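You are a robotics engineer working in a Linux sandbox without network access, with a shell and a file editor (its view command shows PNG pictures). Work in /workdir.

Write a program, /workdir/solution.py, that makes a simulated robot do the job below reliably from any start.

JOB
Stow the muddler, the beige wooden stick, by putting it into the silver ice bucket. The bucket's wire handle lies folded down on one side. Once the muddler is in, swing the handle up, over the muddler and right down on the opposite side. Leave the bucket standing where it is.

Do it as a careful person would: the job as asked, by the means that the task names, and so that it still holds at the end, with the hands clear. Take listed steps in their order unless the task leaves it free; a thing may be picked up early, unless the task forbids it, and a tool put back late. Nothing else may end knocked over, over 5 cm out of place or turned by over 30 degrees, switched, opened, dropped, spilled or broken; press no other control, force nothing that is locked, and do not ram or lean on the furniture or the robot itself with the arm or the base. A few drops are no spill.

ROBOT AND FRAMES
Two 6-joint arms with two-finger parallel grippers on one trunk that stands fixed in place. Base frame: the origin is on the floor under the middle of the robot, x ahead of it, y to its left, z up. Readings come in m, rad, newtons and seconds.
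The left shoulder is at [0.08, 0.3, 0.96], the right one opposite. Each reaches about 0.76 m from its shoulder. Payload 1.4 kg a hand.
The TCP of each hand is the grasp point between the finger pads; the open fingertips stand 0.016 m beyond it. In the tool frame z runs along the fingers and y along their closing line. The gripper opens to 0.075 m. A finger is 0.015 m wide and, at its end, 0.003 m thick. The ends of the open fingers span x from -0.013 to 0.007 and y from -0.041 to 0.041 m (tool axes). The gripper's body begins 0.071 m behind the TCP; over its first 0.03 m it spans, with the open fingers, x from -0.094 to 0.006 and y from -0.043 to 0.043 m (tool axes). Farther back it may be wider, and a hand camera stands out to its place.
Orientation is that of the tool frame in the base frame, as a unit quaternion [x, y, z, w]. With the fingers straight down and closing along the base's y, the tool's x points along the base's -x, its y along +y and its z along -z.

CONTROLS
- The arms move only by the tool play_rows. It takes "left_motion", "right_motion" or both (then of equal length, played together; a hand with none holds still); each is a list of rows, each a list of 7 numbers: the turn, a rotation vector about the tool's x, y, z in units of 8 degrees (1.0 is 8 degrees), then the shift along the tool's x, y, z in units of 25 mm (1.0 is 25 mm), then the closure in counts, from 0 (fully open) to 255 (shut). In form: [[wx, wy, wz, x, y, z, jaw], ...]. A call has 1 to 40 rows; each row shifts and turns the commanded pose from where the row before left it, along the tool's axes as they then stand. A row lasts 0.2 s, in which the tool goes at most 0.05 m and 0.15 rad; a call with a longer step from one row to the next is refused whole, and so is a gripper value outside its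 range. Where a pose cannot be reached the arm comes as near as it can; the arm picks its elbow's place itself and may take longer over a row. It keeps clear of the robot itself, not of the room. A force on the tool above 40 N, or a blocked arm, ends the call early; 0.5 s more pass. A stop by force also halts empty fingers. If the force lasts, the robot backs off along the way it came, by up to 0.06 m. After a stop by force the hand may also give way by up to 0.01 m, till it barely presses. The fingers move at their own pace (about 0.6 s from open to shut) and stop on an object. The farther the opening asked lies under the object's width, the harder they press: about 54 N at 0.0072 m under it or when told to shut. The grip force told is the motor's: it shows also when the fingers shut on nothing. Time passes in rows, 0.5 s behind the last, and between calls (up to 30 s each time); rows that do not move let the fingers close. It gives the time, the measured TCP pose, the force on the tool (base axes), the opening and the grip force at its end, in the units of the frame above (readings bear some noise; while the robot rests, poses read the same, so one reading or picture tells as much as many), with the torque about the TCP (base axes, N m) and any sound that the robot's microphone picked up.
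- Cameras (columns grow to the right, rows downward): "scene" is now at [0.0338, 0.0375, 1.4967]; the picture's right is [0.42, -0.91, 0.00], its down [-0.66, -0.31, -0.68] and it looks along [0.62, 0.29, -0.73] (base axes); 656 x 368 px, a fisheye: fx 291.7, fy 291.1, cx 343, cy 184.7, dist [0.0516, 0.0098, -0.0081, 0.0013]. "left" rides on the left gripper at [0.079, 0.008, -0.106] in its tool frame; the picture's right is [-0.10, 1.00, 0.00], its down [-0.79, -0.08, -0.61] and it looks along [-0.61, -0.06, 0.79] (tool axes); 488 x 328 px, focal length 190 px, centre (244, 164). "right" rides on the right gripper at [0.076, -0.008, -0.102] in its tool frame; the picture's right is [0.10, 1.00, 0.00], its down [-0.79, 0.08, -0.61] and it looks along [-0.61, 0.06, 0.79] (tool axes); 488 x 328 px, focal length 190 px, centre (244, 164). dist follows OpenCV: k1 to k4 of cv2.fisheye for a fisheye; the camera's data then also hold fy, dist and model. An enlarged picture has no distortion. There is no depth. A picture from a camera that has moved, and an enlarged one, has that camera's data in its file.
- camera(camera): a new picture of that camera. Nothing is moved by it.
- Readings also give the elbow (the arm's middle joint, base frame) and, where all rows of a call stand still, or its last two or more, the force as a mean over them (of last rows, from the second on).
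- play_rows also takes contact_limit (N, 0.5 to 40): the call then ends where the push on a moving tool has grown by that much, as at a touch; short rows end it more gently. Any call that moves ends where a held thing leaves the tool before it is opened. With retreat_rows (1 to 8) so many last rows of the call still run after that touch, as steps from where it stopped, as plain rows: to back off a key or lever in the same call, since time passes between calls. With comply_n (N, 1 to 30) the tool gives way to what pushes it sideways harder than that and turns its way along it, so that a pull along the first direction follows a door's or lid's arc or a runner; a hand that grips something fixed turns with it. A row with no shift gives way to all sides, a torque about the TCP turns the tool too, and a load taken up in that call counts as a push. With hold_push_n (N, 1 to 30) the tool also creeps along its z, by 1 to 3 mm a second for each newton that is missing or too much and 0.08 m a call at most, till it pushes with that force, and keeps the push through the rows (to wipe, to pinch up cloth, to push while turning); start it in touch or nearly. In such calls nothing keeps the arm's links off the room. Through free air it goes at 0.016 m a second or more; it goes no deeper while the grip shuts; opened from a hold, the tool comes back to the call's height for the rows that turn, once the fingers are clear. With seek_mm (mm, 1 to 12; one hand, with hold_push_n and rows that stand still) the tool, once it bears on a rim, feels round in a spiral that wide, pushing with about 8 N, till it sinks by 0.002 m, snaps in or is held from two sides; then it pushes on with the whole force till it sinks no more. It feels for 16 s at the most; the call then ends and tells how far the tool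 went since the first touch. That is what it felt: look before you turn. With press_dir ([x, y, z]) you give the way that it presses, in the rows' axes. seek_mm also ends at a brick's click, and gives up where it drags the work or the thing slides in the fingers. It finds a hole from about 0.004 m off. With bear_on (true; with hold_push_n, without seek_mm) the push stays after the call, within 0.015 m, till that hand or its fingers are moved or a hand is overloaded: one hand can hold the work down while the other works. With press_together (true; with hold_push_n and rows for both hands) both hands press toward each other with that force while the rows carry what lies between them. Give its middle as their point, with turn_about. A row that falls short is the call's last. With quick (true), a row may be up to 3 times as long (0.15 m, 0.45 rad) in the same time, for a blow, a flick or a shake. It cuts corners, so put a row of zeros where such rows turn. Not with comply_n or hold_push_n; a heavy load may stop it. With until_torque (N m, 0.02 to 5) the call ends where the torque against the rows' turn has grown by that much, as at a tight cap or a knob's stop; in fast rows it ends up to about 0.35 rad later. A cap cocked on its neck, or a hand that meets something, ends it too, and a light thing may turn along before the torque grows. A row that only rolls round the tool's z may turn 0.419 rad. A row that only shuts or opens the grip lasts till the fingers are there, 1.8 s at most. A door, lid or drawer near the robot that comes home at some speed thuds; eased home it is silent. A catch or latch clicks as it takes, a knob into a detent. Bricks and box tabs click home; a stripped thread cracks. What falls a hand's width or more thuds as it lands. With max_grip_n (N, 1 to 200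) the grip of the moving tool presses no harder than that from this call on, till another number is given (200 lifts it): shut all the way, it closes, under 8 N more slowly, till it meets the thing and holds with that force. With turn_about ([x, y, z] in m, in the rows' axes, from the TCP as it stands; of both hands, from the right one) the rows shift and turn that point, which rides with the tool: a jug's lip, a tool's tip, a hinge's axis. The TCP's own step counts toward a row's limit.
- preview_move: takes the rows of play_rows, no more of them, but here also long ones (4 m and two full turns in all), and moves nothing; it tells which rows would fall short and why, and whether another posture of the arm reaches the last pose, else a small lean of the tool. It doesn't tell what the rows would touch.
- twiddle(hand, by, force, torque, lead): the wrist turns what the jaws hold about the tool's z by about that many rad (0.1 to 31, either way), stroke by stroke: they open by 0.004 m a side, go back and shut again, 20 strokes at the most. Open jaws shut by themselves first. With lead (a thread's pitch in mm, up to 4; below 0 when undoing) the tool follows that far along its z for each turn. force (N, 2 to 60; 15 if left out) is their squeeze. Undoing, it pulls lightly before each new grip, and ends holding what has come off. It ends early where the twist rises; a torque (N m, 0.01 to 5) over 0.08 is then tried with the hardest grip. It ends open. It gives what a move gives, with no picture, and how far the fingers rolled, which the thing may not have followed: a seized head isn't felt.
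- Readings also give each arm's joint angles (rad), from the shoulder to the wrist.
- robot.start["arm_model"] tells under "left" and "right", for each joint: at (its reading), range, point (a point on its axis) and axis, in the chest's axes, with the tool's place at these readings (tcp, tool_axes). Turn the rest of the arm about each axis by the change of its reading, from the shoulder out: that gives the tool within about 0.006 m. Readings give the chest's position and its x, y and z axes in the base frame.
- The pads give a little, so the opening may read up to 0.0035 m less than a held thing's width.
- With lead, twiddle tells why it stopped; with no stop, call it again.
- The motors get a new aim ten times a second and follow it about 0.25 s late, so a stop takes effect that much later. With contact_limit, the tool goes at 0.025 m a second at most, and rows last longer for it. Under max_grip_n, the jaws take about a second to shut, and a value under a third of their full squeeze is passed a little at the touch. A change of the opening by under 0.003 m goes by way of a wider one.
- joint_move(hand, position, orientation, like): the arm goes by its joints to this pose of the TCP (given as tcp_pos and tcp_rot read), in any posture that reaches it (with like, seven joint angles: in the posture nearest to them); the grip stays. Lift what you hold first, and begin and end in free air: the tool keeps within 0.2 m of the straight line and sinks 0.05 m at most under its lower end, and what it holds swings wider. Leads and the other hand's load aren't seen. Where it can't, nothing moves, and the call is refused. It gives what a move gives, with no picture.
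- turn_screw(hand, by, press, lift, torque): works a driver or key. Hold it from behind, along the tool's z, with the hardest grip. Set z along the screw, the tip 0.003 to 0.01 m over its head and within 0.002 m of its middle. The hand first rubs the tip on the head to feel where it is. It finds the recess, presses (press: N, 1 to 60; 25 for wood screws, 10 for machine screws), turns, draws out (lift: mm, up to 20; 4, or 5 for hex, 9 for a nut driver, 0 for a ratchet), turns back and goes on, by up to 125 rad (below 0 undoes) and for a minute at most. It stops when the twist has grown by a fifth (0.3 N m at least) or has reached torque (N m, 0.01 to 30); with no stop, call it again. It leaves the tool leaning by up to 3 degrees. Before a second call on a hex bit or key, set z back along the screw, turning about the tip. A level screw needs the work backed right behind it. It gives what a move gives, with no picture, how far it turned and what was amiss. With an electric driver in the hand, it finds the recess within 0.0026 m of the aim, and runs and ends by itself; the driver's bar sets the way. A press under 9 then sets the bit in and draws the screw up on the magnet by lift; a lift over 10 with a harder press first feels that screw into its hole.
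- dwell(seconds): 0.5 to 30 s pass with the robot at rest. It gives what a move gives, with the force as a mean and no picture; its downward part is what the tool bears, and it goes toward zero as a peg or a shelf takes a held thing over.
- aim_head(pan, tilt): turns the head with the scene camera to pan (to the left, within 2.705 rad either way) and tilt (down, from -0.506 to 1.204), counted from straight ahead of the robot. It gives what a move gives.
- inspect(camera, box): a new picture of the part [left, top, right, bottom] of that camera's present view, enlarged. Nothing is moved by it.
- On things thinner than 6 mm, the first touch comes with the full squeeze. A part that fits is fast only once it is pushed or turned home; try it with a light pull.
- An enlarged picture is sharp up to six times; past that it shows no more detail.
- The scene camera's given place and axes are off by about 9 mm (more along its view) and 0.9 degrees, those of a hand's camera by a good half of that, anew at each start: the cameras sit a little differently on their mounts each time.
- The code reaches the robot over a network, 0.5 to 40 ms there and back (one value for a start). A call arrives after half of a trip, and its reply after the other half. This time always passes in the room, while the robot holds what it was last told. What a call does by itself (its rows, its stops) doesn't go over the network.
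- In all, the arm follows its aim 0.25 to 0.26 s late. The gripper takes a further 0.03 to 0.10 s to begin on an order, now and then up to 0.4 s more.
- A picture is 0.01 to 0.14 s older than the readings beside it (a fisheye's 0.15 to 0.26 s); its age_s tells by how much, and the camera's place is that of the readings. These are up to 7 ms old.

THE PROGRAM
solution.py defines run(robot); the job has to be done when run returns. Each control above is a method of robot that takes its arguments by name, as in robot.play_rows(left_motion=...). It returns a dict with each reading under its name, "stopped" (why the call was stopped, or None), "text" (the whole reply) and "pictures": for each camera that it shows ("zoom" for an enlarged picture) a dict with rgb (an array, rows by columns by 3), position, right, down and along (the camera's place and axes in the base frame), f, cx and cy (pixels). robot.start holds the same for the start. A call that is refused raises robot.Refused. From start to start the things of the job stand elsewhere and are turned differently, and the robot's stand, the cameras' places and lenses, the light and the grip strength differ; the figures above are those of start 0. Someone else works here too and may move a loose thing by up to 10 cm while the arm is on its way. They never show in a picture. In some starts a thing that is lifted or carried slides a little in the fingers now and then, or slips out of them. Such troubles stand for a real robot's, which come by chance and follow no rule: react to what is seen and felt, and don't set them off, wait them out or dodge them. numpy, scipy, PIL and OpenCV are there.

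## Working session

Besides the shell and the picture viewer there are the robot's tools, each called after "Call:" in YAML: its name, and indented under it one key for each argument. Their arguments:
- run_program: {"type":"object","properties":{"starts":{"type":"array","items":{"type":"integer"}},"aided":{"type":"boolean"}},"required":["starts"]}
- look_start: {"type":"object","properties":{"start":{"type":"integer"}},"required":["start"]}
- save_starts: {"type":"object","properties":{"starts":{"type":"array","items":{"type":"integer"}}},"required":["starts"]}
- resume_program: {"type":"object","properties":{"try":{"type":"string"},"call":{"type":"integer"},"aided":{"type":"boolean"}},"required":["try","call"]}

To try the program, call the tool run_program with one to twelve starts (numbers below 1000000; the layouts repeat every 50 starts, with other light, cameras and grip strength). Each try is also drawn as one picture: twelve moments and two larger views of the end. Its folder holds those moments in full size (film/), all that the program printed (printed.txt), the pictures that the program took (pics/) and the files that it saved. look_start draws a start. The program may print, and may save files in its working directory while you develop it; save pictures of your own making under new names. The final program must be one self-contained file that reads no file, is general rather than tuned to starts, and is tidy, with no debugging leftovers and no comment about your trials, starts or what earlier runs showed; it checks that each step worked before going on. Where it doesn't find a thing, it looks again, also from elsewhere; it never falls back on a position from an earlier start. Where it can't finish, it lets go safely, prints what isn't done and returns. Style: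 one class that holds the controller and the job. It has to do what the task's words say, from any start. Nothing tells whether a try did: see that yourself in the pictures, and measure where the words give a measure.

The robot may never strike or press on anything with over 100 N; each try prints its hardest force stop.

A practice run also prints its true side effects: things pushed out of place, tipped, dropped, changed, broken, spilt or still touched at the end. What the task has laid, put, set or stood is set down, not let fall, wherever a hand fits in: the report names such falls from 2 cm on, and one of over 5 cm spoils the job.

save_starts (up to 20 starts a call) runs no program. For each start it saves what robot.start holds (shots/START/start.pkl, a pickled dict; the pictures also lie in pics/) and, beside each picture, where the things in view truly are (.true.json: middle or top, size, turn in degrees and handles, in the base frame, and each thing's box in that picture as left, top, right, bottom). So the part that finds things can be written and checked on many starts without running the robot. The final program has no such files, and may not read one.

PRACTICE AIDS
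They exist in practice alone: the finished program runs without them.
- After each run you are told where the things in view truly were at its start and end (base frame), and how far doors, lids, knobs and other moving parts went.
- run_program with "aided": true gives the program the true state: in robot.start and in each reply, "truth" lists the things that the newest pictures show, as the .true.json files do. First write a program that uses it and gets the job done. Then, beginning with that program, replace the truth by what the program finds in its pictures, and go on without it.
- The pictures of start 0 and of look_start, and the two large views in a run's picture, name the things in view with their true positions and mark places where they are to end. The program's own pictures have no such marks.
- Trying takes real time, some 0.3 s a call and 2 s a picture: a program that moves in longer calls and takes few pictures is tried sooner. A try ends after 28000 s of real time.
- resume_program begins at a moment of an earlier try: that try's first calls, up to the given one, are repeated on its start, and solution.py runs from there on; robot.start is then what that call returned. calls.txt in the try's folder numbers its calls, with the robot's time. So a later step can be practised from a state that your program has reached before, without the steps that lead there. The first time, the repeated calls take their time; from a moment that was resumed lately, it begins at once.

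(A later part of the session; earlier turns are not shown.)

```bash
cd /workdir && cat src/b_ctl.py
```

```text
class MuddlerJob:
    """Controls the two arms and does the job."""

    def __init__(self, robot):
        self.robot, self.reading = robot, robot.start
        self.troubles = RuntimeError, robot.Refused
        # For each arm: the pose last sent, the joints meant by it, and what was added for friction and sag.
        self.sent, self.aim, self.lead, self.trim = {}, {}, {}, {}
        self.rebase()
        self.gap = {hand: OPEN for hand in SIDE}
        self.held = {}                                  # hand: the muddler in its tool axes
        self.lens_shift = {hand: np.zeros(3) for hand in SIDE}
        self.white = {}
        # Learnt from looks at the bucket: each arm's joint errors and lens depth, then the bucket's place.
        self.state = np.zeros(16)
        self.spread = np.diag(np.r_[BIAS_SPREAD, DEPTH_SPREAD, BIAS_SPREAD, DEPTH_SPREAD, 0, 0]**2)
        self.bias = {hand: self.state[first:first + 6] for hand, first in FIRST_STATE.items()}
        self.looked_from = {}
        self.edge = None                                # how far ahead the counter begins
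        self.side = None                                # azimuth at which the handle lies folded at first
        self.lifted = False                             # whether the handle has been taken from that side
        self.setbacks = 0                               # in the present step
        self.misses = 0                                 # of the wire, each answered by reaching deeper
        self.random = np.random.default_rng(0)

    # ---------------------------------------------------------------------------------- state

    @property
    def bucket(self):
        """The middle of the handle's hinge."""
        return np.r_[self.state[-2:], HINGE]

    def read_pose(self, hand):
        turn = Rotation.from_quat(self.reading[hand + "_tcp_rot"])
        return np.array(self.reading[hand + "_tcp_pos"]), turn.as_matrix()

    def joints(self, hand):
        return inverse(hand, *self.read_pose(hand)) + self.bias[hand]

    def pose(self, hand):
        return forward(hand, self.joints(hand))[:2]

    def aimed(self, hand):
        return forward(hand, self.aim[hand] + self.bias[hand])[:2]

    def holding(self, hand):
        return 0.011 < self.reading[hand + "_finger_gap"] < 0.034

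    def held_stick(self, hand):
        (position, axes), (middle, axis) = self.pose(hand), self.held[hand]
        return position + axes @ middle, axes @ axis

    def note_hold(self, hand, stick):
        position, axes = self.pose(hand)
        self.held[hand] = (stick[0] - position) @ axes, stick[1] @ axes

    # ---------------------------------------------------------------------- reach and clearance

    def margin(self, hand, joints):
        """How far the joints are from the ends of their ranges."""
        joints = joints - self.bias[hand]
        return np.minimum(joints - LOW, HIGH - joints).min(-1)

    def off_things(self, points, folded=True):
        """Distance from the bucket's wall and folded handle, the row of glassware and the trunk."""
        radius, height = norm((points - self.bucket)[..., :2]), points[..., 2] - HINGE
        up = np.clip(height, BASE, RIM_TOP - 0.003)
        glassware = (self.edge or np.inf) + GLASSWARE_BEHIND_EDGE
        distances = [np.hypot(radius - BASE_RADIUS - WALL_SLOPE * (up - BASE), height - up) - 0.004,
                     np.maximum(glassware - points[..., 0], points[..., 2] - GLASSWARE_TOP), points[..., 0] - 0.16]
        if folded:
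            distances.append(np.hypot(radius - WIRE_RADIUS + 0.004, height + 0.002) - 0.006)
        return np.min(distances, 0)

    def body(self, hand, joints, gap, hold=None):
        """Points of the hand, what it holds and the forearm, and the thickness around each."""
        position, axes, (elbow, pitch, yaw) = forward(hand, joints)
        local = hand_points(gap)
        thickness = np.clip((TIP - local[:, 2]) * 0.1, 0, 0.008)
        if hold is not None:
            local, thickness = np.vstack([local, stick_points(hold)]), np.r_[thickness, [0.014] * 11]
        arm = np.stack([yaw] + [pitch + (elbow - pitch) * share for share in (0, 0.2, 0.4)], -2)
        return np.concatenate([carried(position, axes, local), arm], -2), np.r_[thickness, [0.045] * 4]

    def room(self, hand, joints):
        """Clearance of a travelling arm from everything, the counter and the other arm included."""
        points, thickness = self.body(hand, joints, self.reading[hand + "_finger_gap"], self.held.get(hand))
        other = OTHER[hand]
        others, bulk = self.body(other, self.joints(other), self.reading[other + "_finger_gap"], self.held.get(other))
        distance = np.minimum(self.off_things(points), points[..., 2] - COUNTER - 0.015)
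        for group in (bulk < 0.02, bulk >= 0.02):
            distance = np.minimum(distance, nearest(points, others[group]) - bulk[group].max())
        return (distance - thickness).min(-1)

    # --------------------------------------------------------------------------------- motion

    def rebase(self):
        """Takes the measured poses for the commanded ones, as the robot does after a stop."""
        for hand in SIDE:
            self.sent[hand] = self.read_pose(hand)
            self.aim[hand] = inverse(hand, *self.sent[hand])
            self.lead[hand], self.trim[hand] = np.zeros((2, 6))

    def play(self, hand, rows, **options):
        """Plays rows; raises if they are cut short or the muddler is lost."""
        try:
            self.reading = self.robot.play_rows(**{hand + "_motion": rows}, **options)
            trouble = self.reading["stopped"] or "out of reach" in self.reading["text"] and "out of reach"
        except self.robot.Refused as refusal:
            trouble = f"refused ({refusal})"
        if trouble:
            self.rebase()
        for holder in list(self.held):
            if not self.holding(holder):
                del self.held[holder]
                trouble = "the muddler slipped out of the fingers"
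        if trouble:
            raise RuntimeError(f"a move of the {hand} arm failed: {trouble}")

    def grip(self, hand, gap, force=200):
        self.gap[hand] = gap
        self.play(hand, [[0.0] * 6 + [255 * (1 - gap / OPEN)]] * (6 if gap == 0 else 2), max_grip_n=force)

    def follow(self, hand, path, speed=1.0, gaps=None):
        """Goes smoothly through a list of joints, leading each joint by what its friction holds back."""
        path = np.vstack([self.aim[hand], np.clip(path - self.bias[hand], LOW, HIGH)])
        gaps = np.full(len(path), self.gap[hand]) if gaps is None else np.r_[self.gap[hand], gaps]
        position, axes, _ = forward(hand, path)
        turn = Rotation.from_matrix(np.swapaxes(axes[:-1], 1, 2) @ axes[1:]).magnitude()
        swing = np.abs(np.diff(path, axis=0)).max(1)
        times = np.max([norm(np.diff(position, axis=0)) / 0.15, turn / 0.45, swing / 0.45], 0)
        times = np.r_[0, np.cumsum(times + 1e-6)] / speed
        share = np.linspace(0, 1, int(1.5 * times[-1] / 0.2) + 4)[1:]
        moments = share**2 * (3 - 2 * share) * times[-1]
        steps = np.stack([np.interp(moments, times, column) for column in (*path.T, gaps)], 1)
        rows, anchor = [], path[0].copy()
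        for *joints, gap in steps:
            moved = np.abs(joints - anchor) > 0.0015
            self.lead[hand] = np.where(moved, np.sign(joints - anchor) * LAG, self.lead[hand])
            anchor = np.where(moved, joints, anchor)
            if abs(gap - self.gap[hand]) >= 0.004:
                self.gap[hand] = float(gap)
            (old, old_axes), new = self.sent[hand], forward(hand, joints + self.lead[hand] + self.trim[hand])[:2]
            turn = Rotation.from_matrix(old_axes.T @ new[1]).as_rotvec() / np.radians(8)
            rows.append([*turn.tolist(), *((new[0] - old) @ old_axes / 0.025).tolist(),
                         255 * (1 - self.gap[hand] / OPEN)])
            self.sent[hand] = new
        self.aim[hand] = path[-1]
        for first in range(0, len(rows), 40):
            self.play(hand, rows[first:first + 40])
        if self.aimed(hand)[0][2] > COUNTER + 0.025:
            error = np.clip(path[-1] - inverse(hand, *self.read_pose(hand)), -0.015, 0.015)
            self.trim[hand] += 0.5 * error * (np.abs(path[-1] - path[0]) > 0.02)

    def slide(self, hand, position, axes=None, speed=0.4, gap=None):
        """Moves the tool in a straight line, changing the opening on the way if one is given."""
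        start, start_axes = self.aimed(hand)
        share = np.linspace(0, 1, 13)[1:, None]
        turn = np.zeros(3) if axes is None else Rotation.from_matrix(start_axes.T @ axes).as_rotvec()
        axes = start_axes @ Rotation.from_rotvec(share * turn).as_matrix()
        path = inverse(hand, start + share * (position - start), axes)
        if self.margin(hand, path).min() < -0.2:
            raise RuntimeError(f"the {hand} arm cannot reach")
        gaps = None if gap is None else self.gap[hand] + share[:, 0] * (gap - self.gap[hand])
        self.follow(hand, path, speed, gaps)

    def back_off(self, hand, distance, speed=0.4, way=None):
        """Draws the hand back along its fingers, or another way, as far as the arm allows."""
        position, axes = self.pose(hand)
        way = -axes[:, 2] if way is None else way
        path = inverse(hand, position + np.linspace(0, distance, 13)[:, None] * way, axes)
        self.follow(hand, path[self.margin(hand, path) > -0.1], speed)

    def travel(self, hand, goal, speed=1.0):
        """Goes to the goal joints on a curve that keeps clear of things, a load over the counter."""
        start, share = self.aim[hand] + self.bias[hand], np.linspace(0, 1, 25)[:, None]
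        straight, bend, scatter = start + share * (goal - start), np.zeros((2, 6)), 0.5
        bulges = np.hstack([share * (1 - share)**2, share**2 * (1 - share)]) * 6.75
        needed = min(0.008, self.room(hand, np.array([start, goal])).min() - 0.003)
        for turn in range(14):
            trials = bend + self.random.normal(0, scatter, (40, 2, 6)) * np.linspace(0, 1, 40)[:, None, None]
            paths = straight + bulges @ (trials if turn else trials[:1])
            room, margin = self.room(hand, paths), self.margin(hand, paths)
            cost = norm(np.diff(paths, axis=1)).sum(1) + (np.maximum(0.03 - room, 0)**2).sum(1) * 1000
            cost += np.maximum(0.05 - margin, 0).sum(1) * 10
            if hand in self.held:
                position, axes, _ = forward(hand, paths)
                cost += np.maximum(self.edge + 0.07 - (position + axes @ self.held[hand][0])[..., 0], 0).sum(1) * 2
            best = cost.argmin()
            bend, scatter = trials[best], max(scatter * 0.8, 0.12)
            clear = room[best].min() >= needed and margin[best, 1:-1].min() > -0.02
            if clear and (turn >= 6 or turn == 0 and room[0].min() > 0.03 and hand not in self.held):
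                return self.follow(hand, paths[best, 1:], speed)
        raise RuntimeError(f"no free way for the {hand} arm")

    def park(self, hand, further=0.0):
        """Goes where the arm hides nothing of the work and its fingertips show against the counter."""
        axes = pointing(np.array(0.0), np.radians(70), np.array(0.0))
        self.travel(hand, inverse(hand, np.array([0.44, (0.43 + further) * SIDE[hand], 1.0]), axes))

    # --------------------------------------------------------------------------------- seeing

    def look(self, camera, box=None):
        """A picture, or an enlarged part; a hand's comes with its true place and a mask of the gripper."""
        if box is None:
            picture = dict(self.robot.camera(camera=camera)["pictures"][camera])
        else:
            picture = dict(self.robot.inspect(camera=camera, box=[int(edge) for edge in box])["pictures"]["zoom"])
        if camera not in self.white:
            self.white[camera] = white_point(picture)
        picture["white"] = self.white[camera]
        if camera in SIDE:
            (read, read_axes), (position, axes) = self.read_pose(camera), self.pose(camera)
            shift = self.lens_shift[camera] + TO_TIPS * self.state[FIRST_STATE[camera] + 6]
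            picture["position"] = position + axes @ ((picture["position"] - read) @ read_axes + shift)
            for name in ("right", "down", "along"):
                picture[name] = axes @ (picture[name] @ read_axes)
            mask, pad = np.zeros(picture["rgb"].shape[:2], np.uint8), [0, self.reading[camera + "_finger_gap"] / 2, 0]
            palm = np.array([[0.007, y, z] for y in (0, 0.05) for z in (-0.056, -0.085)] + [[-0.094, 0, -0.06]])
            for part in (FINGER_END + pad, FINGER_ROOT + pad, palm):
                for side in (-1, 1):
                    outline = project(picture, carried(position, axes, part * [1, side, 1]))
                    cv2.fillConvexPoly(mask, cv2.convexHull(np.round(outline).astype(np.int32)), 1)
            picture["gripper"] = ndimage.binary_dilation(mask, iterations=3)
        return picture

    def look_closer(self, overview, point, radius):
        """An enlarged scene picture around a point."""
        pixel, size = project(overview, point), overview["rgb"].shape[1::-1]
        half = radius * overview["f"] / norm(point - overview["position"])
        return self.look("scene", [*np.maximum(pixel - half, 0), *np.minimum(pixel + half, size)])

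    def overviews(self):
        """Scene pictures, each with the head turned another way."""
        for pan, tilt in ((0.0, 0.85), (-0.4, 0.8), (0.4, 0.8), (0.0, 1.1)):
            self.reading = self.robot.aim_head(pan=pan, tilt=tilt)
            yield self.look("scene")

    def calibrate_lens(self, hand):
        """Finds where the hand camera sits by looking at its own fingertips."""
        for further in (0.0, -0.06, 0.05):
            self.park(hand, further)
            self.look(hand)
            picture = self.look(hand, [164, 100, 324, 208])
            del picture["gripper"]
            shift = fingertip_shift(picture, *self.pose(hand), self.reading[hand + "_finger_gap"])
            if shift is not None:
                self.lens_shift[hand] = shift
                return

    def find_bucket(self):
        """Finds the bucket and the counter's edge with the head camera; gives the evidence of folded wire."""
        x, y = combinations(np.arange(0.4, 0.82, 0.006), np.arange(-0.3, 0.42, 0.006))
        for overview in self.overviews():
            centre = likeliest_bucket(overview, np.stack([x, y, np.full(len(x), HINGE)], 1))
            picture = self.look_closer(overview, centre - 0.05 * UP, 0.165)
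            change, _, share = fit_bucket(picture, centre, np.diag([0.015**2] * 6), centre)
            if share < 0.5:
                continue
            centre = centre + change[:3]
            if norm(centre[:2] - self.state[-2:]) > 0.045:
                self.state[-2:] = centre[:2]
                self.spread[-2:] = self.spread[:, -2:] = 0
                self.spread[-2:, -2:] = 0.012**2 * np.eye(2)
            self.edge = self.edge or counter_edge(overview, centre)
            return wire_evidence(picture, centre, change[3:])
        raise RuntimeError("the ice bucket is not to be seen")

    def lens_over_rim(self, hand, position, axes):
        return (position + axes @ (LENS + self.lens_shift[hand]))[2] - HINGE - RIM_TOP

    def sight_bucket(self, hand):
        """Looks at the bucket with a hand camera and corrects its place and that arm's joint errors.

        Gives the evidence of folded wire, or None if the rim is seen edge-on or isn't recognised.
        """
        if self.lens_over_rim(hand, *self.pose(hand)) < 0.022:
            return None
        picture, joints, own = self.look(hand), self.joints(hand), FIRST_STATE[hand] + np.arange(6)
        self.spread[own, own] += 0.001**2 + 0.003**2 * np.abs(joints - self.looked_from.get(hand, joints))
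        self.spread[-2:, -2:] += 0.0007**2 * np.eye(2)
        position, axes, _ = forward(hand, joints)
        moved, moved_axes, _ = forward(hand, joints + 1e-5 * np.eye(6))
        turns = Rotation.from_matrix(moved_axes @ axes.T).as_rotvec()
        effect = np.zeros((6, len(self.state)))
        effect[:, own] = -np.hstack([moved - position + np.cross(turns, self.bucket - position), turns]).T / 1e-5
        effect[:3, own[-1] + 1], effect[:2, -2:] = -axes @ TO_TIPS, np.eye(2)
        best = (0, None)
        for width, joint_doubt, needed, enough in ((0, 0, 0.6, 0.25), (0.03, 0.01, 0.7, 0), (0.12, 0, 0.85, 0)):
            offsets = [np.arange(-extent, extent + 1e-6, 0.005) for extent in (width, width, min(width, 0.02))]
            start = likeliest_bucket(picture, self.bucket + np.stack(combinations(*offsets), 1))
            prior = self.spread.copy()
            prior[own, own] += joint_doubt**2
            prior[-2:, -2:] += (0.4 * width)**2 * np.eye(2)
            spread = effect @ prior @ effect.T + np.diag([0.0012**2] * 3 + [0.01**2] * 3)
            change, left, share = fit_bucket(picture, self.bucket, spread, start, self.side)
            if share - needed > best[0]:
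                best = share - needed, (prior, spread, change, left)
            if best[0] > enough:
                break
        else:
            return None
        prior, spread, change, left = best[1]
        evidence = wire_evidence(picture, self.bucket + change[:3], change[3:])
        gain = prior @ effect.T @ np.linalg.inv(spread)
        self.state += gain @ change
        self.spread = prior - gain @ (spread - left) @ gain.T
        self.looked_from[hand] = joints
        return evidence

    def check_bucket(self, hand):
        """Makes sure that the bucket stands where it is expected, by the head if the hand sees too little."""
        expected = self.bucket
        if self.sight_bucket(hand) is None:
            self.find_bucket()
        if norm(self.bucket - expected) > 0.02:
            raise RuntimeError("the bucket is not where it was")

    def viewpoints(self, hand):
        """Postures in which the hand camera looks down at the bucket's opening."""
        *turns, distance = combinations(degrees(-90, 90, 10), degrees(10, 80, 10), degrees(-180, 170, 10), [0.2, 0.25, 0.3])
        axes = pointing(*turns)
        sight = axes @ [-0.26, 0, 0.97]
        joints = inverse(hand, self.bucket - axes @ LENS - sight * distance[:, None], axes)
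        joints = joints[(self.margin(hand, joints) > 0.12) & (sight[:, 2] < -0.45)]
        return joints[self.room(hand, joints) > 0.03]

    def survey(self, hand, looks):
        """Looks at the bucket in postures that differ as much as they can; gives the evidence of wire."""
        done, evidence = [self.joints(hand)], []
        for _ in range(looks + 2):
            joints = self.viewpoints(hand)
            apart = nearest(joints, np.array(done))
            done.append(joints[apart.argmin() if len(done) == 1 else apart.argmax()])
            self.travel(hand, done[-1])
            evidence += [seen for seen in [self.sight_bucket(hand)] if seen is not None]
            if len(evidence) == looks:
                return sum(evidence)
        raise RuntimeError(f"the {hand} hand's camera does not find the bucket")

    def find_muddler(self):
        """The muddler on the counter, by the head camera; None if it isn't there."""
        for overview in self.overviews():
            for middle, axis in lying_sticks(overview)[:2]:
                if norm((middle - self.bucket)[:2]) < 0.06:
                    continue
                picture = self.look_closer(overview, middle, 0.16)
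                fits = [fit_stick(picture, (middle, way * axis), (0.012, 0.012, 0.2, 0.03), 0.03) for way in (1, -1)]
                (middle, axis), share = max(fits, key=lambda fit: fit[1])
                if share > 0.5:
                    return np.r_[middle[:2], COUNTER + 0.013], unit(axis * [1, 1, 0])
        return None

    def sight_stick(self, hand, stick, spread, reach):
        """The muddler as a hand camera sees it, if it is near the guess; else None."""
        stick, share = fit_stick(self.look(hand), stick, spread, reach)
        return stick if share > 0.5 else None

    def check_hold(self, hand):
        """Sees how the muddler now lies in the fingers."""
        stick = self.sight_stick(hand, self.held_stick(hand), (0.006, 0.006, 0.12, 0.12), 0.035)
        if stick is not None:
            self.note_hold(hand, stick)
```

```bash
cd /workdir && cat src/c_job.py
```

```text
    # ------------------------------------------------------------------------ taking the muddler

    def plan_pick(self, hand, stick):
        """The most upright grasp of the lying muddler that leaves one end free for the other hand."""
        slants = np.r_[degrees(35, 105, 5), degrees(-105, -35, 5)]
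        choices = combinations([1, -1], np.arange(-0.08, 0.001, 0.02), slants, degrees(-50, 50, 5))
        _, station, slant, tilt = choices
        position, axes, rising = pick_pose(stick, *choices)
        joints = np.stack([inverse(hand, position + rising * height, axes) for height in (0, 0.05)], 1)
        margin = self.margin(hand, joints).min(1)
        able = np.flatnonzero(margin > 0.06)
        points, thickness = self.body(hand, joints[able], PICK_GAP)
        room = (self.off_things(points) - thickness).min((1, 2))
        height = (points[:, 0, thickness > 0.006, 2] - thickness[thickness > 0.006]).min(1) - COUNTER
        cost = (tilt / 0.35)**2 + ((station + 0.02) / 0.05)**2 + (np.abs(slant) - 1.3)**2
        cost = cost[able] + 0.1 / margin[able] + np.exp((0.015 - room) / 0.006) + np.exp((0.012 - height) / 0.005)
        cost += self.random.uniform(0, 2 * self.setbacks, len(cost))
        cost[(room < 0.005) | (height < 0.006)] = np.inf
        if not np.isfinite(cost).any():
            return np.inf, None
        return cost.min(), [choice[able[cost.argmin()]] for choice in choices]

    def sight_lying(self, hand, stick):
        """The lying muddler as a hand camera sees it, if it is near the guess; else None."""
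        picture, guess = self.look(hand), np.r_[stick[0][:2], COUNTER + 0.012]
        fits = [fit_stick(picture, (guess, way * stick[1]), (0.015, 0.004, 0.1, 0.015), 0.04) for way in (1, -1)]
        (middle, axis), share = max(fits, key=lambda fit: fit[1])
        return (middle, unit(axis * [1, 1, 0])) if share > 0.7 and abs(middle[2] - COUNTER - 0.013) < 0.02 else None

    def come_astride(self, hand, stick, plan):
        """Lowers the open hand over the muddler, looking at it on the way in case it is moved.

        Gives the muddler as last seen, and whether the hand got down around it.
        """
        self.grip(hand, PICK_GAP)
        for height in (0.05, 0.028, 0.0):
            position, axes, rising = pick_pose(stick, *plan)
            if self.margin(hand, inverse(hand, position, axes)) < -0.05:
                return stick, False
            if height == 0.05:
                self.travel(hand, inverse(hand, position + rising * height, axes))
            elif height:
                self.slide(hand, position + rising * height, axes, 0.3)
            else:
                self.slide(hand, position - UP * (0.006 + 0.016 * abs(axes[2, 1])), axes, 0.2)
            expected, stick = stick, self.sight_lying(hand, stick)
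            if stick is None or norm(stick_points(stick) - stick_points(expected)).max() > 0.008 + 0.3 * height:
                return stick, False
        return stick, True

    def close_on(self, hand, stick):
        """Shuts slowly and in one go, as the muddler rolls; a tilted hand sinks with its lower fingertip."""
        position, axes = self.pose(hand)
        closing = axes[:, 1]
        sinking = UP * abs(closing[2]) * (PICK_GAP / 2 - PROFILE[:, 1].min())
        amiss = (stick[0] - position + sinking) @ closing
        centring = closing * [1, 1, 0] * amiss / (1 - closing[2]**2)
        self.slide(hand, self.aimed(hand)[0] + centring - 0.4 * sinking, speed=0.1)
        self.grip(hand, 0, 5)
        self.grip(hand, 0)

    def pick(self, hand, stick):
        """Lifts the muddler from the counter."""
        for _ in range(3):
            plan = self.plan_pick(hand, stick)[1]
            if plan is None:
                raise RuntimeError("the muddler lies out of reach")
            stick, astride = self.come_astride(hand, stick, plan)
            if astride:
                self.close_on(hand, stick)
                if self.holding(hand):
                    self.note_hold(hand, stick)
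                    self.back_off(hand, 0.05, 0.3, pick_pose(stick, *plan)[2])
                    self.check_hold(hand)
                    return
                self.grip(hand, PICK_GAP)
            if self.pose(hand)[0][2] < COUNTER + 0.045:
                self.back_off(hand, 0.05)
            if stick is None:
                break
        raise RuntimeError("the muddler could not be picked up")

    def plan_handover(self, giver, slant):
        """Joints for the giver, and the end and spin at which the other hand takes the muddler."""
        taker, (middle, axis) = OTHER[giver], self.held[giver]
        joints = self.random.uniform([-1, -0.6, 0.6, -1.35, -1.35, -1.9], [1, 1.4, 2.6, 1.35, 1.35, 1.9], (400000, 6))
        position, axes, _ = forward(giver, joints)
        centres = position + axes @ middle
        near = np.all((centres > [self.edge + 0.01, -0.3, 0.9]) & (centres < [self.edge + 0.22, 0.3, 1.16]), 1)
        joints, position, axes, centres = (np.repeat(part[near], 6, 0) for part in (joints, position, axes, centres))
        end, spin = self.random.choice([1, -1], len(joints)), self.random.uniform(-np.pi, np.pi, len(joints))
        taking, taking_axes = end_pose((centres, axes @ axis), end, slant, spin)
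        giving = np.stack([joints, inverse(giver, position - 0.045 * axes[..., 2], axes)], 1)
        taking = np.stack([inverse(taker, taking - back * taking_axes[..., 2], taking_axes) for back in (0, 0.05)], 1)
        margin = np.minimum(self.margin(giver, giving).min(1), self.margin(taker, taking).min(1))
        able = np.flatnonzero(margin > 0.12)[:3000]
        first, thickness = self.body(giver, giving[able, 0], PICK_GAP)
        second = self.body(taker, taking[able, 0], PICK_GAP)[0]
        apart = (nearest(first, second) - thickness).min(1) - 0.008
        room = np.inf
        for hand, poses, hold in ((giver, giving, self.held[giver]), (taker, taking, None)):
            points, thickness = self.body(hand, poses[able], PICK_GAP, hold)
            room = np.minimum(room, (np.minimum(self.off_things(points), points[..., 2] - COUNTER) - thickness).min((1, 2)))
        cost = 0.3 / margin[able] + np.exp((0.025 - apart) / 0.008) + np.exp((0.025 - room) / 0.008)
        cost += (centres[able, 2] - COUNTER) / 0.1 + np.maximum(self.edge + 0.09 - centres[able, 0], 0) / 0.04
        if len(able) == 0 or cost.min() > 20:
            raise RuntimeError("no way to pass the muddler from hand to hand")
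        best = able[cost.argmin()]
        return joints[best], end[best], spin[best]

    def hand_over(self, giver, slant):
        """Passes the muddler to the other hand, which takes it by one end."""
        taker = OTHER[giver]
        goal, end, spin = self.plan_handover(giver, slant)
        self.travel(giver, goal, 0.7)
        self.check_hold(giver)
        stick = self.held_stick(giver)
        self.grip(taker, PICK_GAP)
        for back in (0.05, 0.02, 0.0):
            position, axes = end_pose(stick, end, slant, spin)
            if back == 0.05:
                self.travel(taker, inverse(taker, position - back * axes[:, 2], axes))
            else:
                self.slide(taker, position - back * axes[:, 2], axes, 0.3)
            stick = self.sight_stick(taker, stick, (0.005, 0.005, 0.04, 0.04), 0.03) or stick
        self.grip(taker, 0)
        if not self.holding(taker):
            raise RuntimeError(f"the {taker} hand missed the muddler")
        self.note_hold(taker, stick)
        del self.held[giver]
        self.grip(giver, PICK_GAP)
        self.back_off(giver, 0.045)
        self.park(giver)
        self.check_hold(taker)

    # ----------------------------------------------------------------------------- putting it in

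    def let_go(self, hand):
        """Opens the fingers a little at first, so that the muddler settles between them."""
        del self.held[hand]
        self.grip(hand, self.reading[hand + "_finger_gap"] + 0.006)
        self.grip(hand, PICK_GAP)

    def plan_entry(self, hand, hold):
        """The cost of the best way to lean the muddler in, with its azimuth, spin and first lean."""
        choices = [choice[:, None] for choice in combinations(self.side + degrees(0, 300, 60), degrees(0, 355, 5),
                                                              degrees(35, 55, 10), degrees(22, 36, 2))]
        position, axes = entry_pose(hold, np.linspace(0, 1, 9), *choices)
        joints = inverse(hand, self.bucket + position, axes)
        leaving = inverse(hand, self.bucket + position[:, -1] - 0.04 * axes[:, -1, :, 2], axes[:, -1])
        joints = np.concatenate([joints, leaving[:, None]], 1)
        margin = self.margin(hand, joints).min(1)
        able = np.flatnonzero(margin > 0.04)
        points, thickness = self.body(hand, joints[able, -4:], PICK_GAP)
        room = (self.off_things(points) - thickness).min((1, 2), initial=1)
        cost = 0.15 / margin[able] + np.exp((0.015 - room) / 0.006) + choices[2][able, 0] - 10 * (choices[3][able, 0] - 0.25)
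        if len(able) == 0:
            return np.inf, None
        return cost.min(), [choice[able[cost.argmin()], 0] for choice in choices]

    def best_slant(self, hand):
        """How the muddler should point from the fingers, so that it can be put in."""
        def cost(slant):
            axis = np.array([np.sin(slant), 0, np.cos(slant)])
            return self.plan_entry(hand, (axis * (LENGTH / 2 - END_HOLD), axis))[0]
        slants = degrees(10, 40, 5)
        costs = np.array([cost(slant) for slant in slants])
        return slants[1 + np.argmin(costs[:-2] + costs[1:-1] + costs[2:])]

    def put_in(self, hand):
        """Leans the held muddler into the bucket, sets its foot down and lets go."""
        def path(*shares):
            position, axes = entry_pose(self.held[hand], np.linspace(*shares, 8), *plan)
            return inverse(hand, self.bucket + position, axes)

        for _ in range(4):
            cost, plan = self.plan_entry(hand, self.held[hand])
            if cost > 20:
                raise RuntimeError("no way to lean the muddler into the bucket")
            self.travel(hand, path(0, 0)[0], 0.7)
            bucket, axis = self.bucket, self.held[hand][1]
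            self.check_hold(hand)
            if self.sight_bucket(hand) is None:
                self.survey(hand, 1)
            elif norm(self.bucket - bucket) < 0.015 and norm(self.held[hand][1] - axis) < 0.1:
                break
        else:
            raise RuntimeError("the bucket or the muddler will not keep its place")
        self.follow(hand, path(0, 0.35), 0.4)
        self.check_hold(hand)
        self.sight_bucket(hand)
        self.follow(hand, path(0.35, 0.75), 0.3)
        self.sight_bucket(hand)
        self.follow(hand, path(0.75, 1), 0.15)
        self.let_go(hand)
        self.back_off(hand, 0.04)

    def lay_down(self, hand):
        """Lays the held muddler on the counter, as flat as the hand allows."""
        middle, axis = self.held[hand]
        azimuth, spin, slope, y = combinations(degrees(0, 330, 30), degrees(0, 345, 15), degrees(-40, 40, 10),
                                               SIDE[hand] * np.array([0.15, 0.25, 0.35]))
        axes = around(turned(level(azimuth), UP, slope), spin) @ around(axis, np.array(0.0)).T
        height = COUNTER + 0.013 + np.abs(np.sin(slope)) * LENGTH / 2
        position = np.stack([np.full(len(y), self.edge + 0.12), y, height], 1) - axes @ middle
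        down, above = inverse(hand, position, axes), inverse(hand, position + 0.05 * UP, axes)
        points, thickness = self.body(hand, down, PICK_GAP)
        able = ((np.minimum(self.margin(hand, down), self.margin(hand, above)) > 0.1)
                & ((points[..., 2] - thickness).min(1) > COUNTER) & (self.room(hand, above) > 0.015))
        if not able.any():
            raise RuntimeError("no place to lay the muddler down")
        best = np.where(able, np.abs(slope) + 0.02 * norm(above - self.joints(hand)), np.inf).argmin()
        self.travel(hand, above[best], 0.7)
        self.slide(hand, position[best], speed=0.2)
        self.let_go(hand)
        self.back_off(hand, 0.04)

    def look_inside(self, hand):
        """Looks down into the bucket, from up to three places, and tells whether the muddler is there."""
        self.grip(hand, OPEN)
        joints = self.viewpoints(hand)
        position, axes, _ = forward(hand, joints)
        steepness = unit(position + axes @ LENS - self.bucket)[:, 2]
        cost = norm(joints - self.joints(hand)) - 20 * np.minimum(steepness, 0.96)
        for _ in range(3):
            goal = joints[cost.argmin()]
            cost += 3 * (norm(joints - goal) < 0.8)
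            self.travel(hand, goal)
            self.sight_bucket(hand)
            picture = self.look(hand)
            opening = np.zeros(picture["gripper"].shape, np.uint8)
            rim = project(picture, self.bucket + RIM_TOP * UP + 0.082 * level(degrees(0, 350, 10)))
            cv2.fillConvexPoly(opening, cv2.convexHull(np.round(rim).astype(np.int32)), 1)
            if np.sum((wood_patches(picture)[0] > 0) & (opening > 0) & ~picture["gripper"]) > 150:
                return True
        return False

    # -------------------------------------------------------------------------------- the handle

    def swing_course(self, hand, along, flip):
        """The cheapest run of rolls and skews through the swing, for one hand and hold; None if there is none."""
        roll, skew = combinations(degrees(-140, 60, 10), degrees(-60, 60, 12))
        near = (np.abs(roll[:, None] - roll) < 0.36) & (np.abs(skew[:, None] - skew) < 0.22)
        costs, courses, before, best = None, None, None, (np.inf, None)
        for tilt in SWING:
            position, axes = handle_pose(self.side, along, flip, tilt, roll, skew)
            joints = inverse(hand, self.bucket + position, axes)
            margin = self.margin(hand, joints)
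            if tilt in SWING[[0, -1]]:
                margin = np.minimum(margin, self.margin(hand, inverse(hand, self.bucket + position - 0.03 * axes[..., 2], axes)))
            able = margin > 0.08
            if tilt > 0.7:
                able &= (roll > -0.2) & (roll < 0.9) & (np.abs(skew) < 0.85)
            if costs is not None:
                able &= near[:, before[0]].any(1)
            able = np.flatnonzero(able)
            points, thickness = self.body(hand, joints[able], max(handle_gap(tilt), 0.012))
            room = self.off_things(points, folded=False) - thickness
            wire = self.bucket + wire_points(self.side, min(tilt, FOLDED), degrees(-90, 90, 6))[0]
            room = np.minimum(room, np.where(thickness > 0.004, nearest(points, wire) - thickness - 0.004, 1)).min(1)
            cost = np.where(room > 0, 0.03 / margin[able] + 0.3 * np.exp(-np.maximum(room, 0) / 0.004), np.inf)
            too_steep = roll[able] - np.interp(tilt, [0.85, 1.6], [0, 0.7])
            if tilt > 0.7:
                cost += (np.maximum(too_steep, 0) / 0.25)**2
            if tilt > 1.2:
                cost += 2 * skew[able]**2 + 3 * too_steep**2
            course = able[:, None]
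            if costs is not None and len(able):
                steps = nearest(joints[able][:, None], before[1][:, None, None]).T[0]**2
                totals = np.where(near[np.ix_(able, before[0])] & (steps < 0.35), costs + 2 * steps, np.inf)
                cost, course = cost + totals.min(1), np.hstack([courses[totals.argmin(1)], course])
            open_ = np.isfinite(cost)
            if not open_.any():
                break
            costs, courses, before = cost[open_], course[open_], (able[open_], joints[able[open_]])
            if tilt < -0.7:
                total = costs.min() + 14 * (tilt - SWING[-1]) + 6 * (1 / np.cos(along) - 1)
                course = courses[costs.argmin()]
                best = min(best, (total, (hand, along, flip, SWING[:len(course)], roll[course], skew[course])),
                           key=lambda entry: entry[0])
        return best

    def swing(self):
        """Raises the handle on a fingertip, then carries it over and down in a light pinch."""
        plans = [self.swing_course(hand, along, flip) for hand in SIDE for along in degrees(-60, 60, 15) for flip in (1, -1)]
        plan = min(plans, key=lambda entry: entry[0])[1]
        if plan is None:
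            raise RuntimeError("the handle is out of reach")
        hand, along, flip, tilts, rolls, skews = plan
        overlap, folded = OVERLAP + 0.0022 * (self.misses % 4), not self.lifted

        def poses(first, last):
            tilt = np.linspace(first, last, 30)
            roll, skew = (np.interp(-tilt, -tilts, ndimage.gaussian_filter1d(turns, 0.6)) for turns in (rolls, skews))
            position, axes = handle_pose(self.side, along, flip, tilt, roll, skew, overlap)
            return self.bucket + position, axes

        def start():
            return [part[0] for part in poses(tilts[0], tilts[0])]

        def check_pinch():
            """If the handle was left standing up, empty fingers go on and push it down."""
            if folded and self.reading[hand + "_finger_gap"] < 0.0015:
                self.misses += 1
                raise RuntimeError("the handle is not between the fingers")

        self.park(OTHER[hand])
        self.grip(hand, float(handle_gap(tilts[0])))
        rise = np.clip(0.033 - self.lens_over_rim(hand, *start()), 0, 0.05)
        for back, up in ((0.04, 0.05), (0.028, rise), (0.014, 0.0)):
            position, axes = start()
            position = position - back * unit(axes[:, 2] * [1, 1, 0]) + up * UP
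            if back == 0.04:
                self.travel(hand, inverse(hand, position, axes))
            else:
                self.slide(hand, position, axes, 0.3)
            self.check_bucket(hand)
        self.slide(hand, *start(), 0.2)
        self.lifted = True
        self.spread[-2:, -2:] += 0.006**2 * np.eye(2)
        self.follow(hand, inverse(hand, *poses(tilts[0], PINCH_AT + 0.01)), 0.2,
                    handle_gap(np.linspace(tilts[0], PINCH_AT + 0.01, 30)))
        self.grip(hand, 0, 2)
        check_pinch()
        self.follow(hand, inverse(hand, *poses(PINCH_AT, tilts[-1])), 0.4)
        check_pinch()
        self.grip(hand, 0.012)
        self.back_off(hand, 0.03, 0.2)

    # ----------------------------------------------------------------------------------- the job

    def draw_back(self):
        """Opens the hands that hold nothing, backs them off whatever is near, and parks them."""
        for hand in SIDE:
            if hand not in self.held:
                if self.gap[hand] == 0:
                    self.grip(hand, self.reading[hand + "_finger_gap"] + 0.012)
                if self.room(hand, self.joints(hand)) < 0.005:
                    self.back_off(hand, 0.04)
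                self.park(hand)

    def get_bearings(self):
        """Finds the bucket and the side on which its handle lies, with all three cameras."""
        evidence = self.find_bucket()
        self.side = handle_side(evidence)[0]
        for hand in SIDE:
            evidence += self.survey(hand, 3)
            self.park(hand)
        self.side = handle_side(evidence)[0]

    def prepare(self):
        for hand in SIDE:
            self.calibrate_lens(hand)
        self.get_bearings()

    def stow(self):
        """Takes the muddler, from wherever it now is, and puts it in the bucket."""
        if not self.held:
            stick = self.find_muddler()
            if stick is None:
                if self.look_inside("left"):
                    return
                raise RuntimeError("the muddler is not to be seen")
            self.pick(min(SIDE, key=lambda hand: self.plan_pick(hand, stick)[0] + 6 * (hand == "left")), stick)
        for _ in range(3):
            (hand,) = self.held
            if self.plan_entry(hand, self.held[hand])[0] < 8:
                break
            self.hand_over(hand, self.best_slant(OTHER[hand]))
        (hand,) = self.held
        self.put_in(hand)
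        if not self.look_inside(hand):
            raise RuntimeError("the muddler is not seen in the bucket")

    def handle_at(self, side, tolerance):
        """Whether the head camera shows the handle folded down on that side."""
        self.draw_back()
        seen, agreement = handle_side(self.find_bucket())
        return agreement > 0.6 and np.cos(seen - side) > np.cos(tolerance)

    def fold_over(self):
        """Swings the handle over, after a new survey if the bucket may have been turned or moved."""
        self.lifted = self.lifted and not self.handle_at(self.side, 0.5)
        if not self.lifted and (self.setbacks or not self.handle_at(self.side, 0.2)):
            self.get_bearings()
        self.swing()
        if not self.handle_at(self.side + np.pi, 0.5):
            raise RuntimeError("the handle does not lie on the other side")

    def attempt(self, step, tries):
        """Does a step, starting it afresh after each setback."""
        self.setbacks = 0
        while True:
            try:
                if self.setbacks:
                    self.draw_back()
                return step()
            except self.troubles:
                self.setbacks += 1
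                if self.setbacks == tries:
                    raise

    def run(self):
        undone = ["the muddler is not in the bucket", "the handle is not swung over"]
        try:
            self.attempt(self.prepare, 3)
            self.attempt(self.stow, 10)
            del undone[0]
            self.attempt(self.fold_over, 7)
            print("Done: the muddler is in the bucket and the handle lies on the other side.")
        except self.troubles as trouble:
            print(f"Not done: {'; '.join(undone)} ({trouble}).")
            for hand in list(self.held):
                with suppress(*self.troubles):
                    self.lay_down(hand)
            with suppress(*self.troubles):
                self.draw_back()


def run(robot):
    MuddlerJob(robot).run()
```

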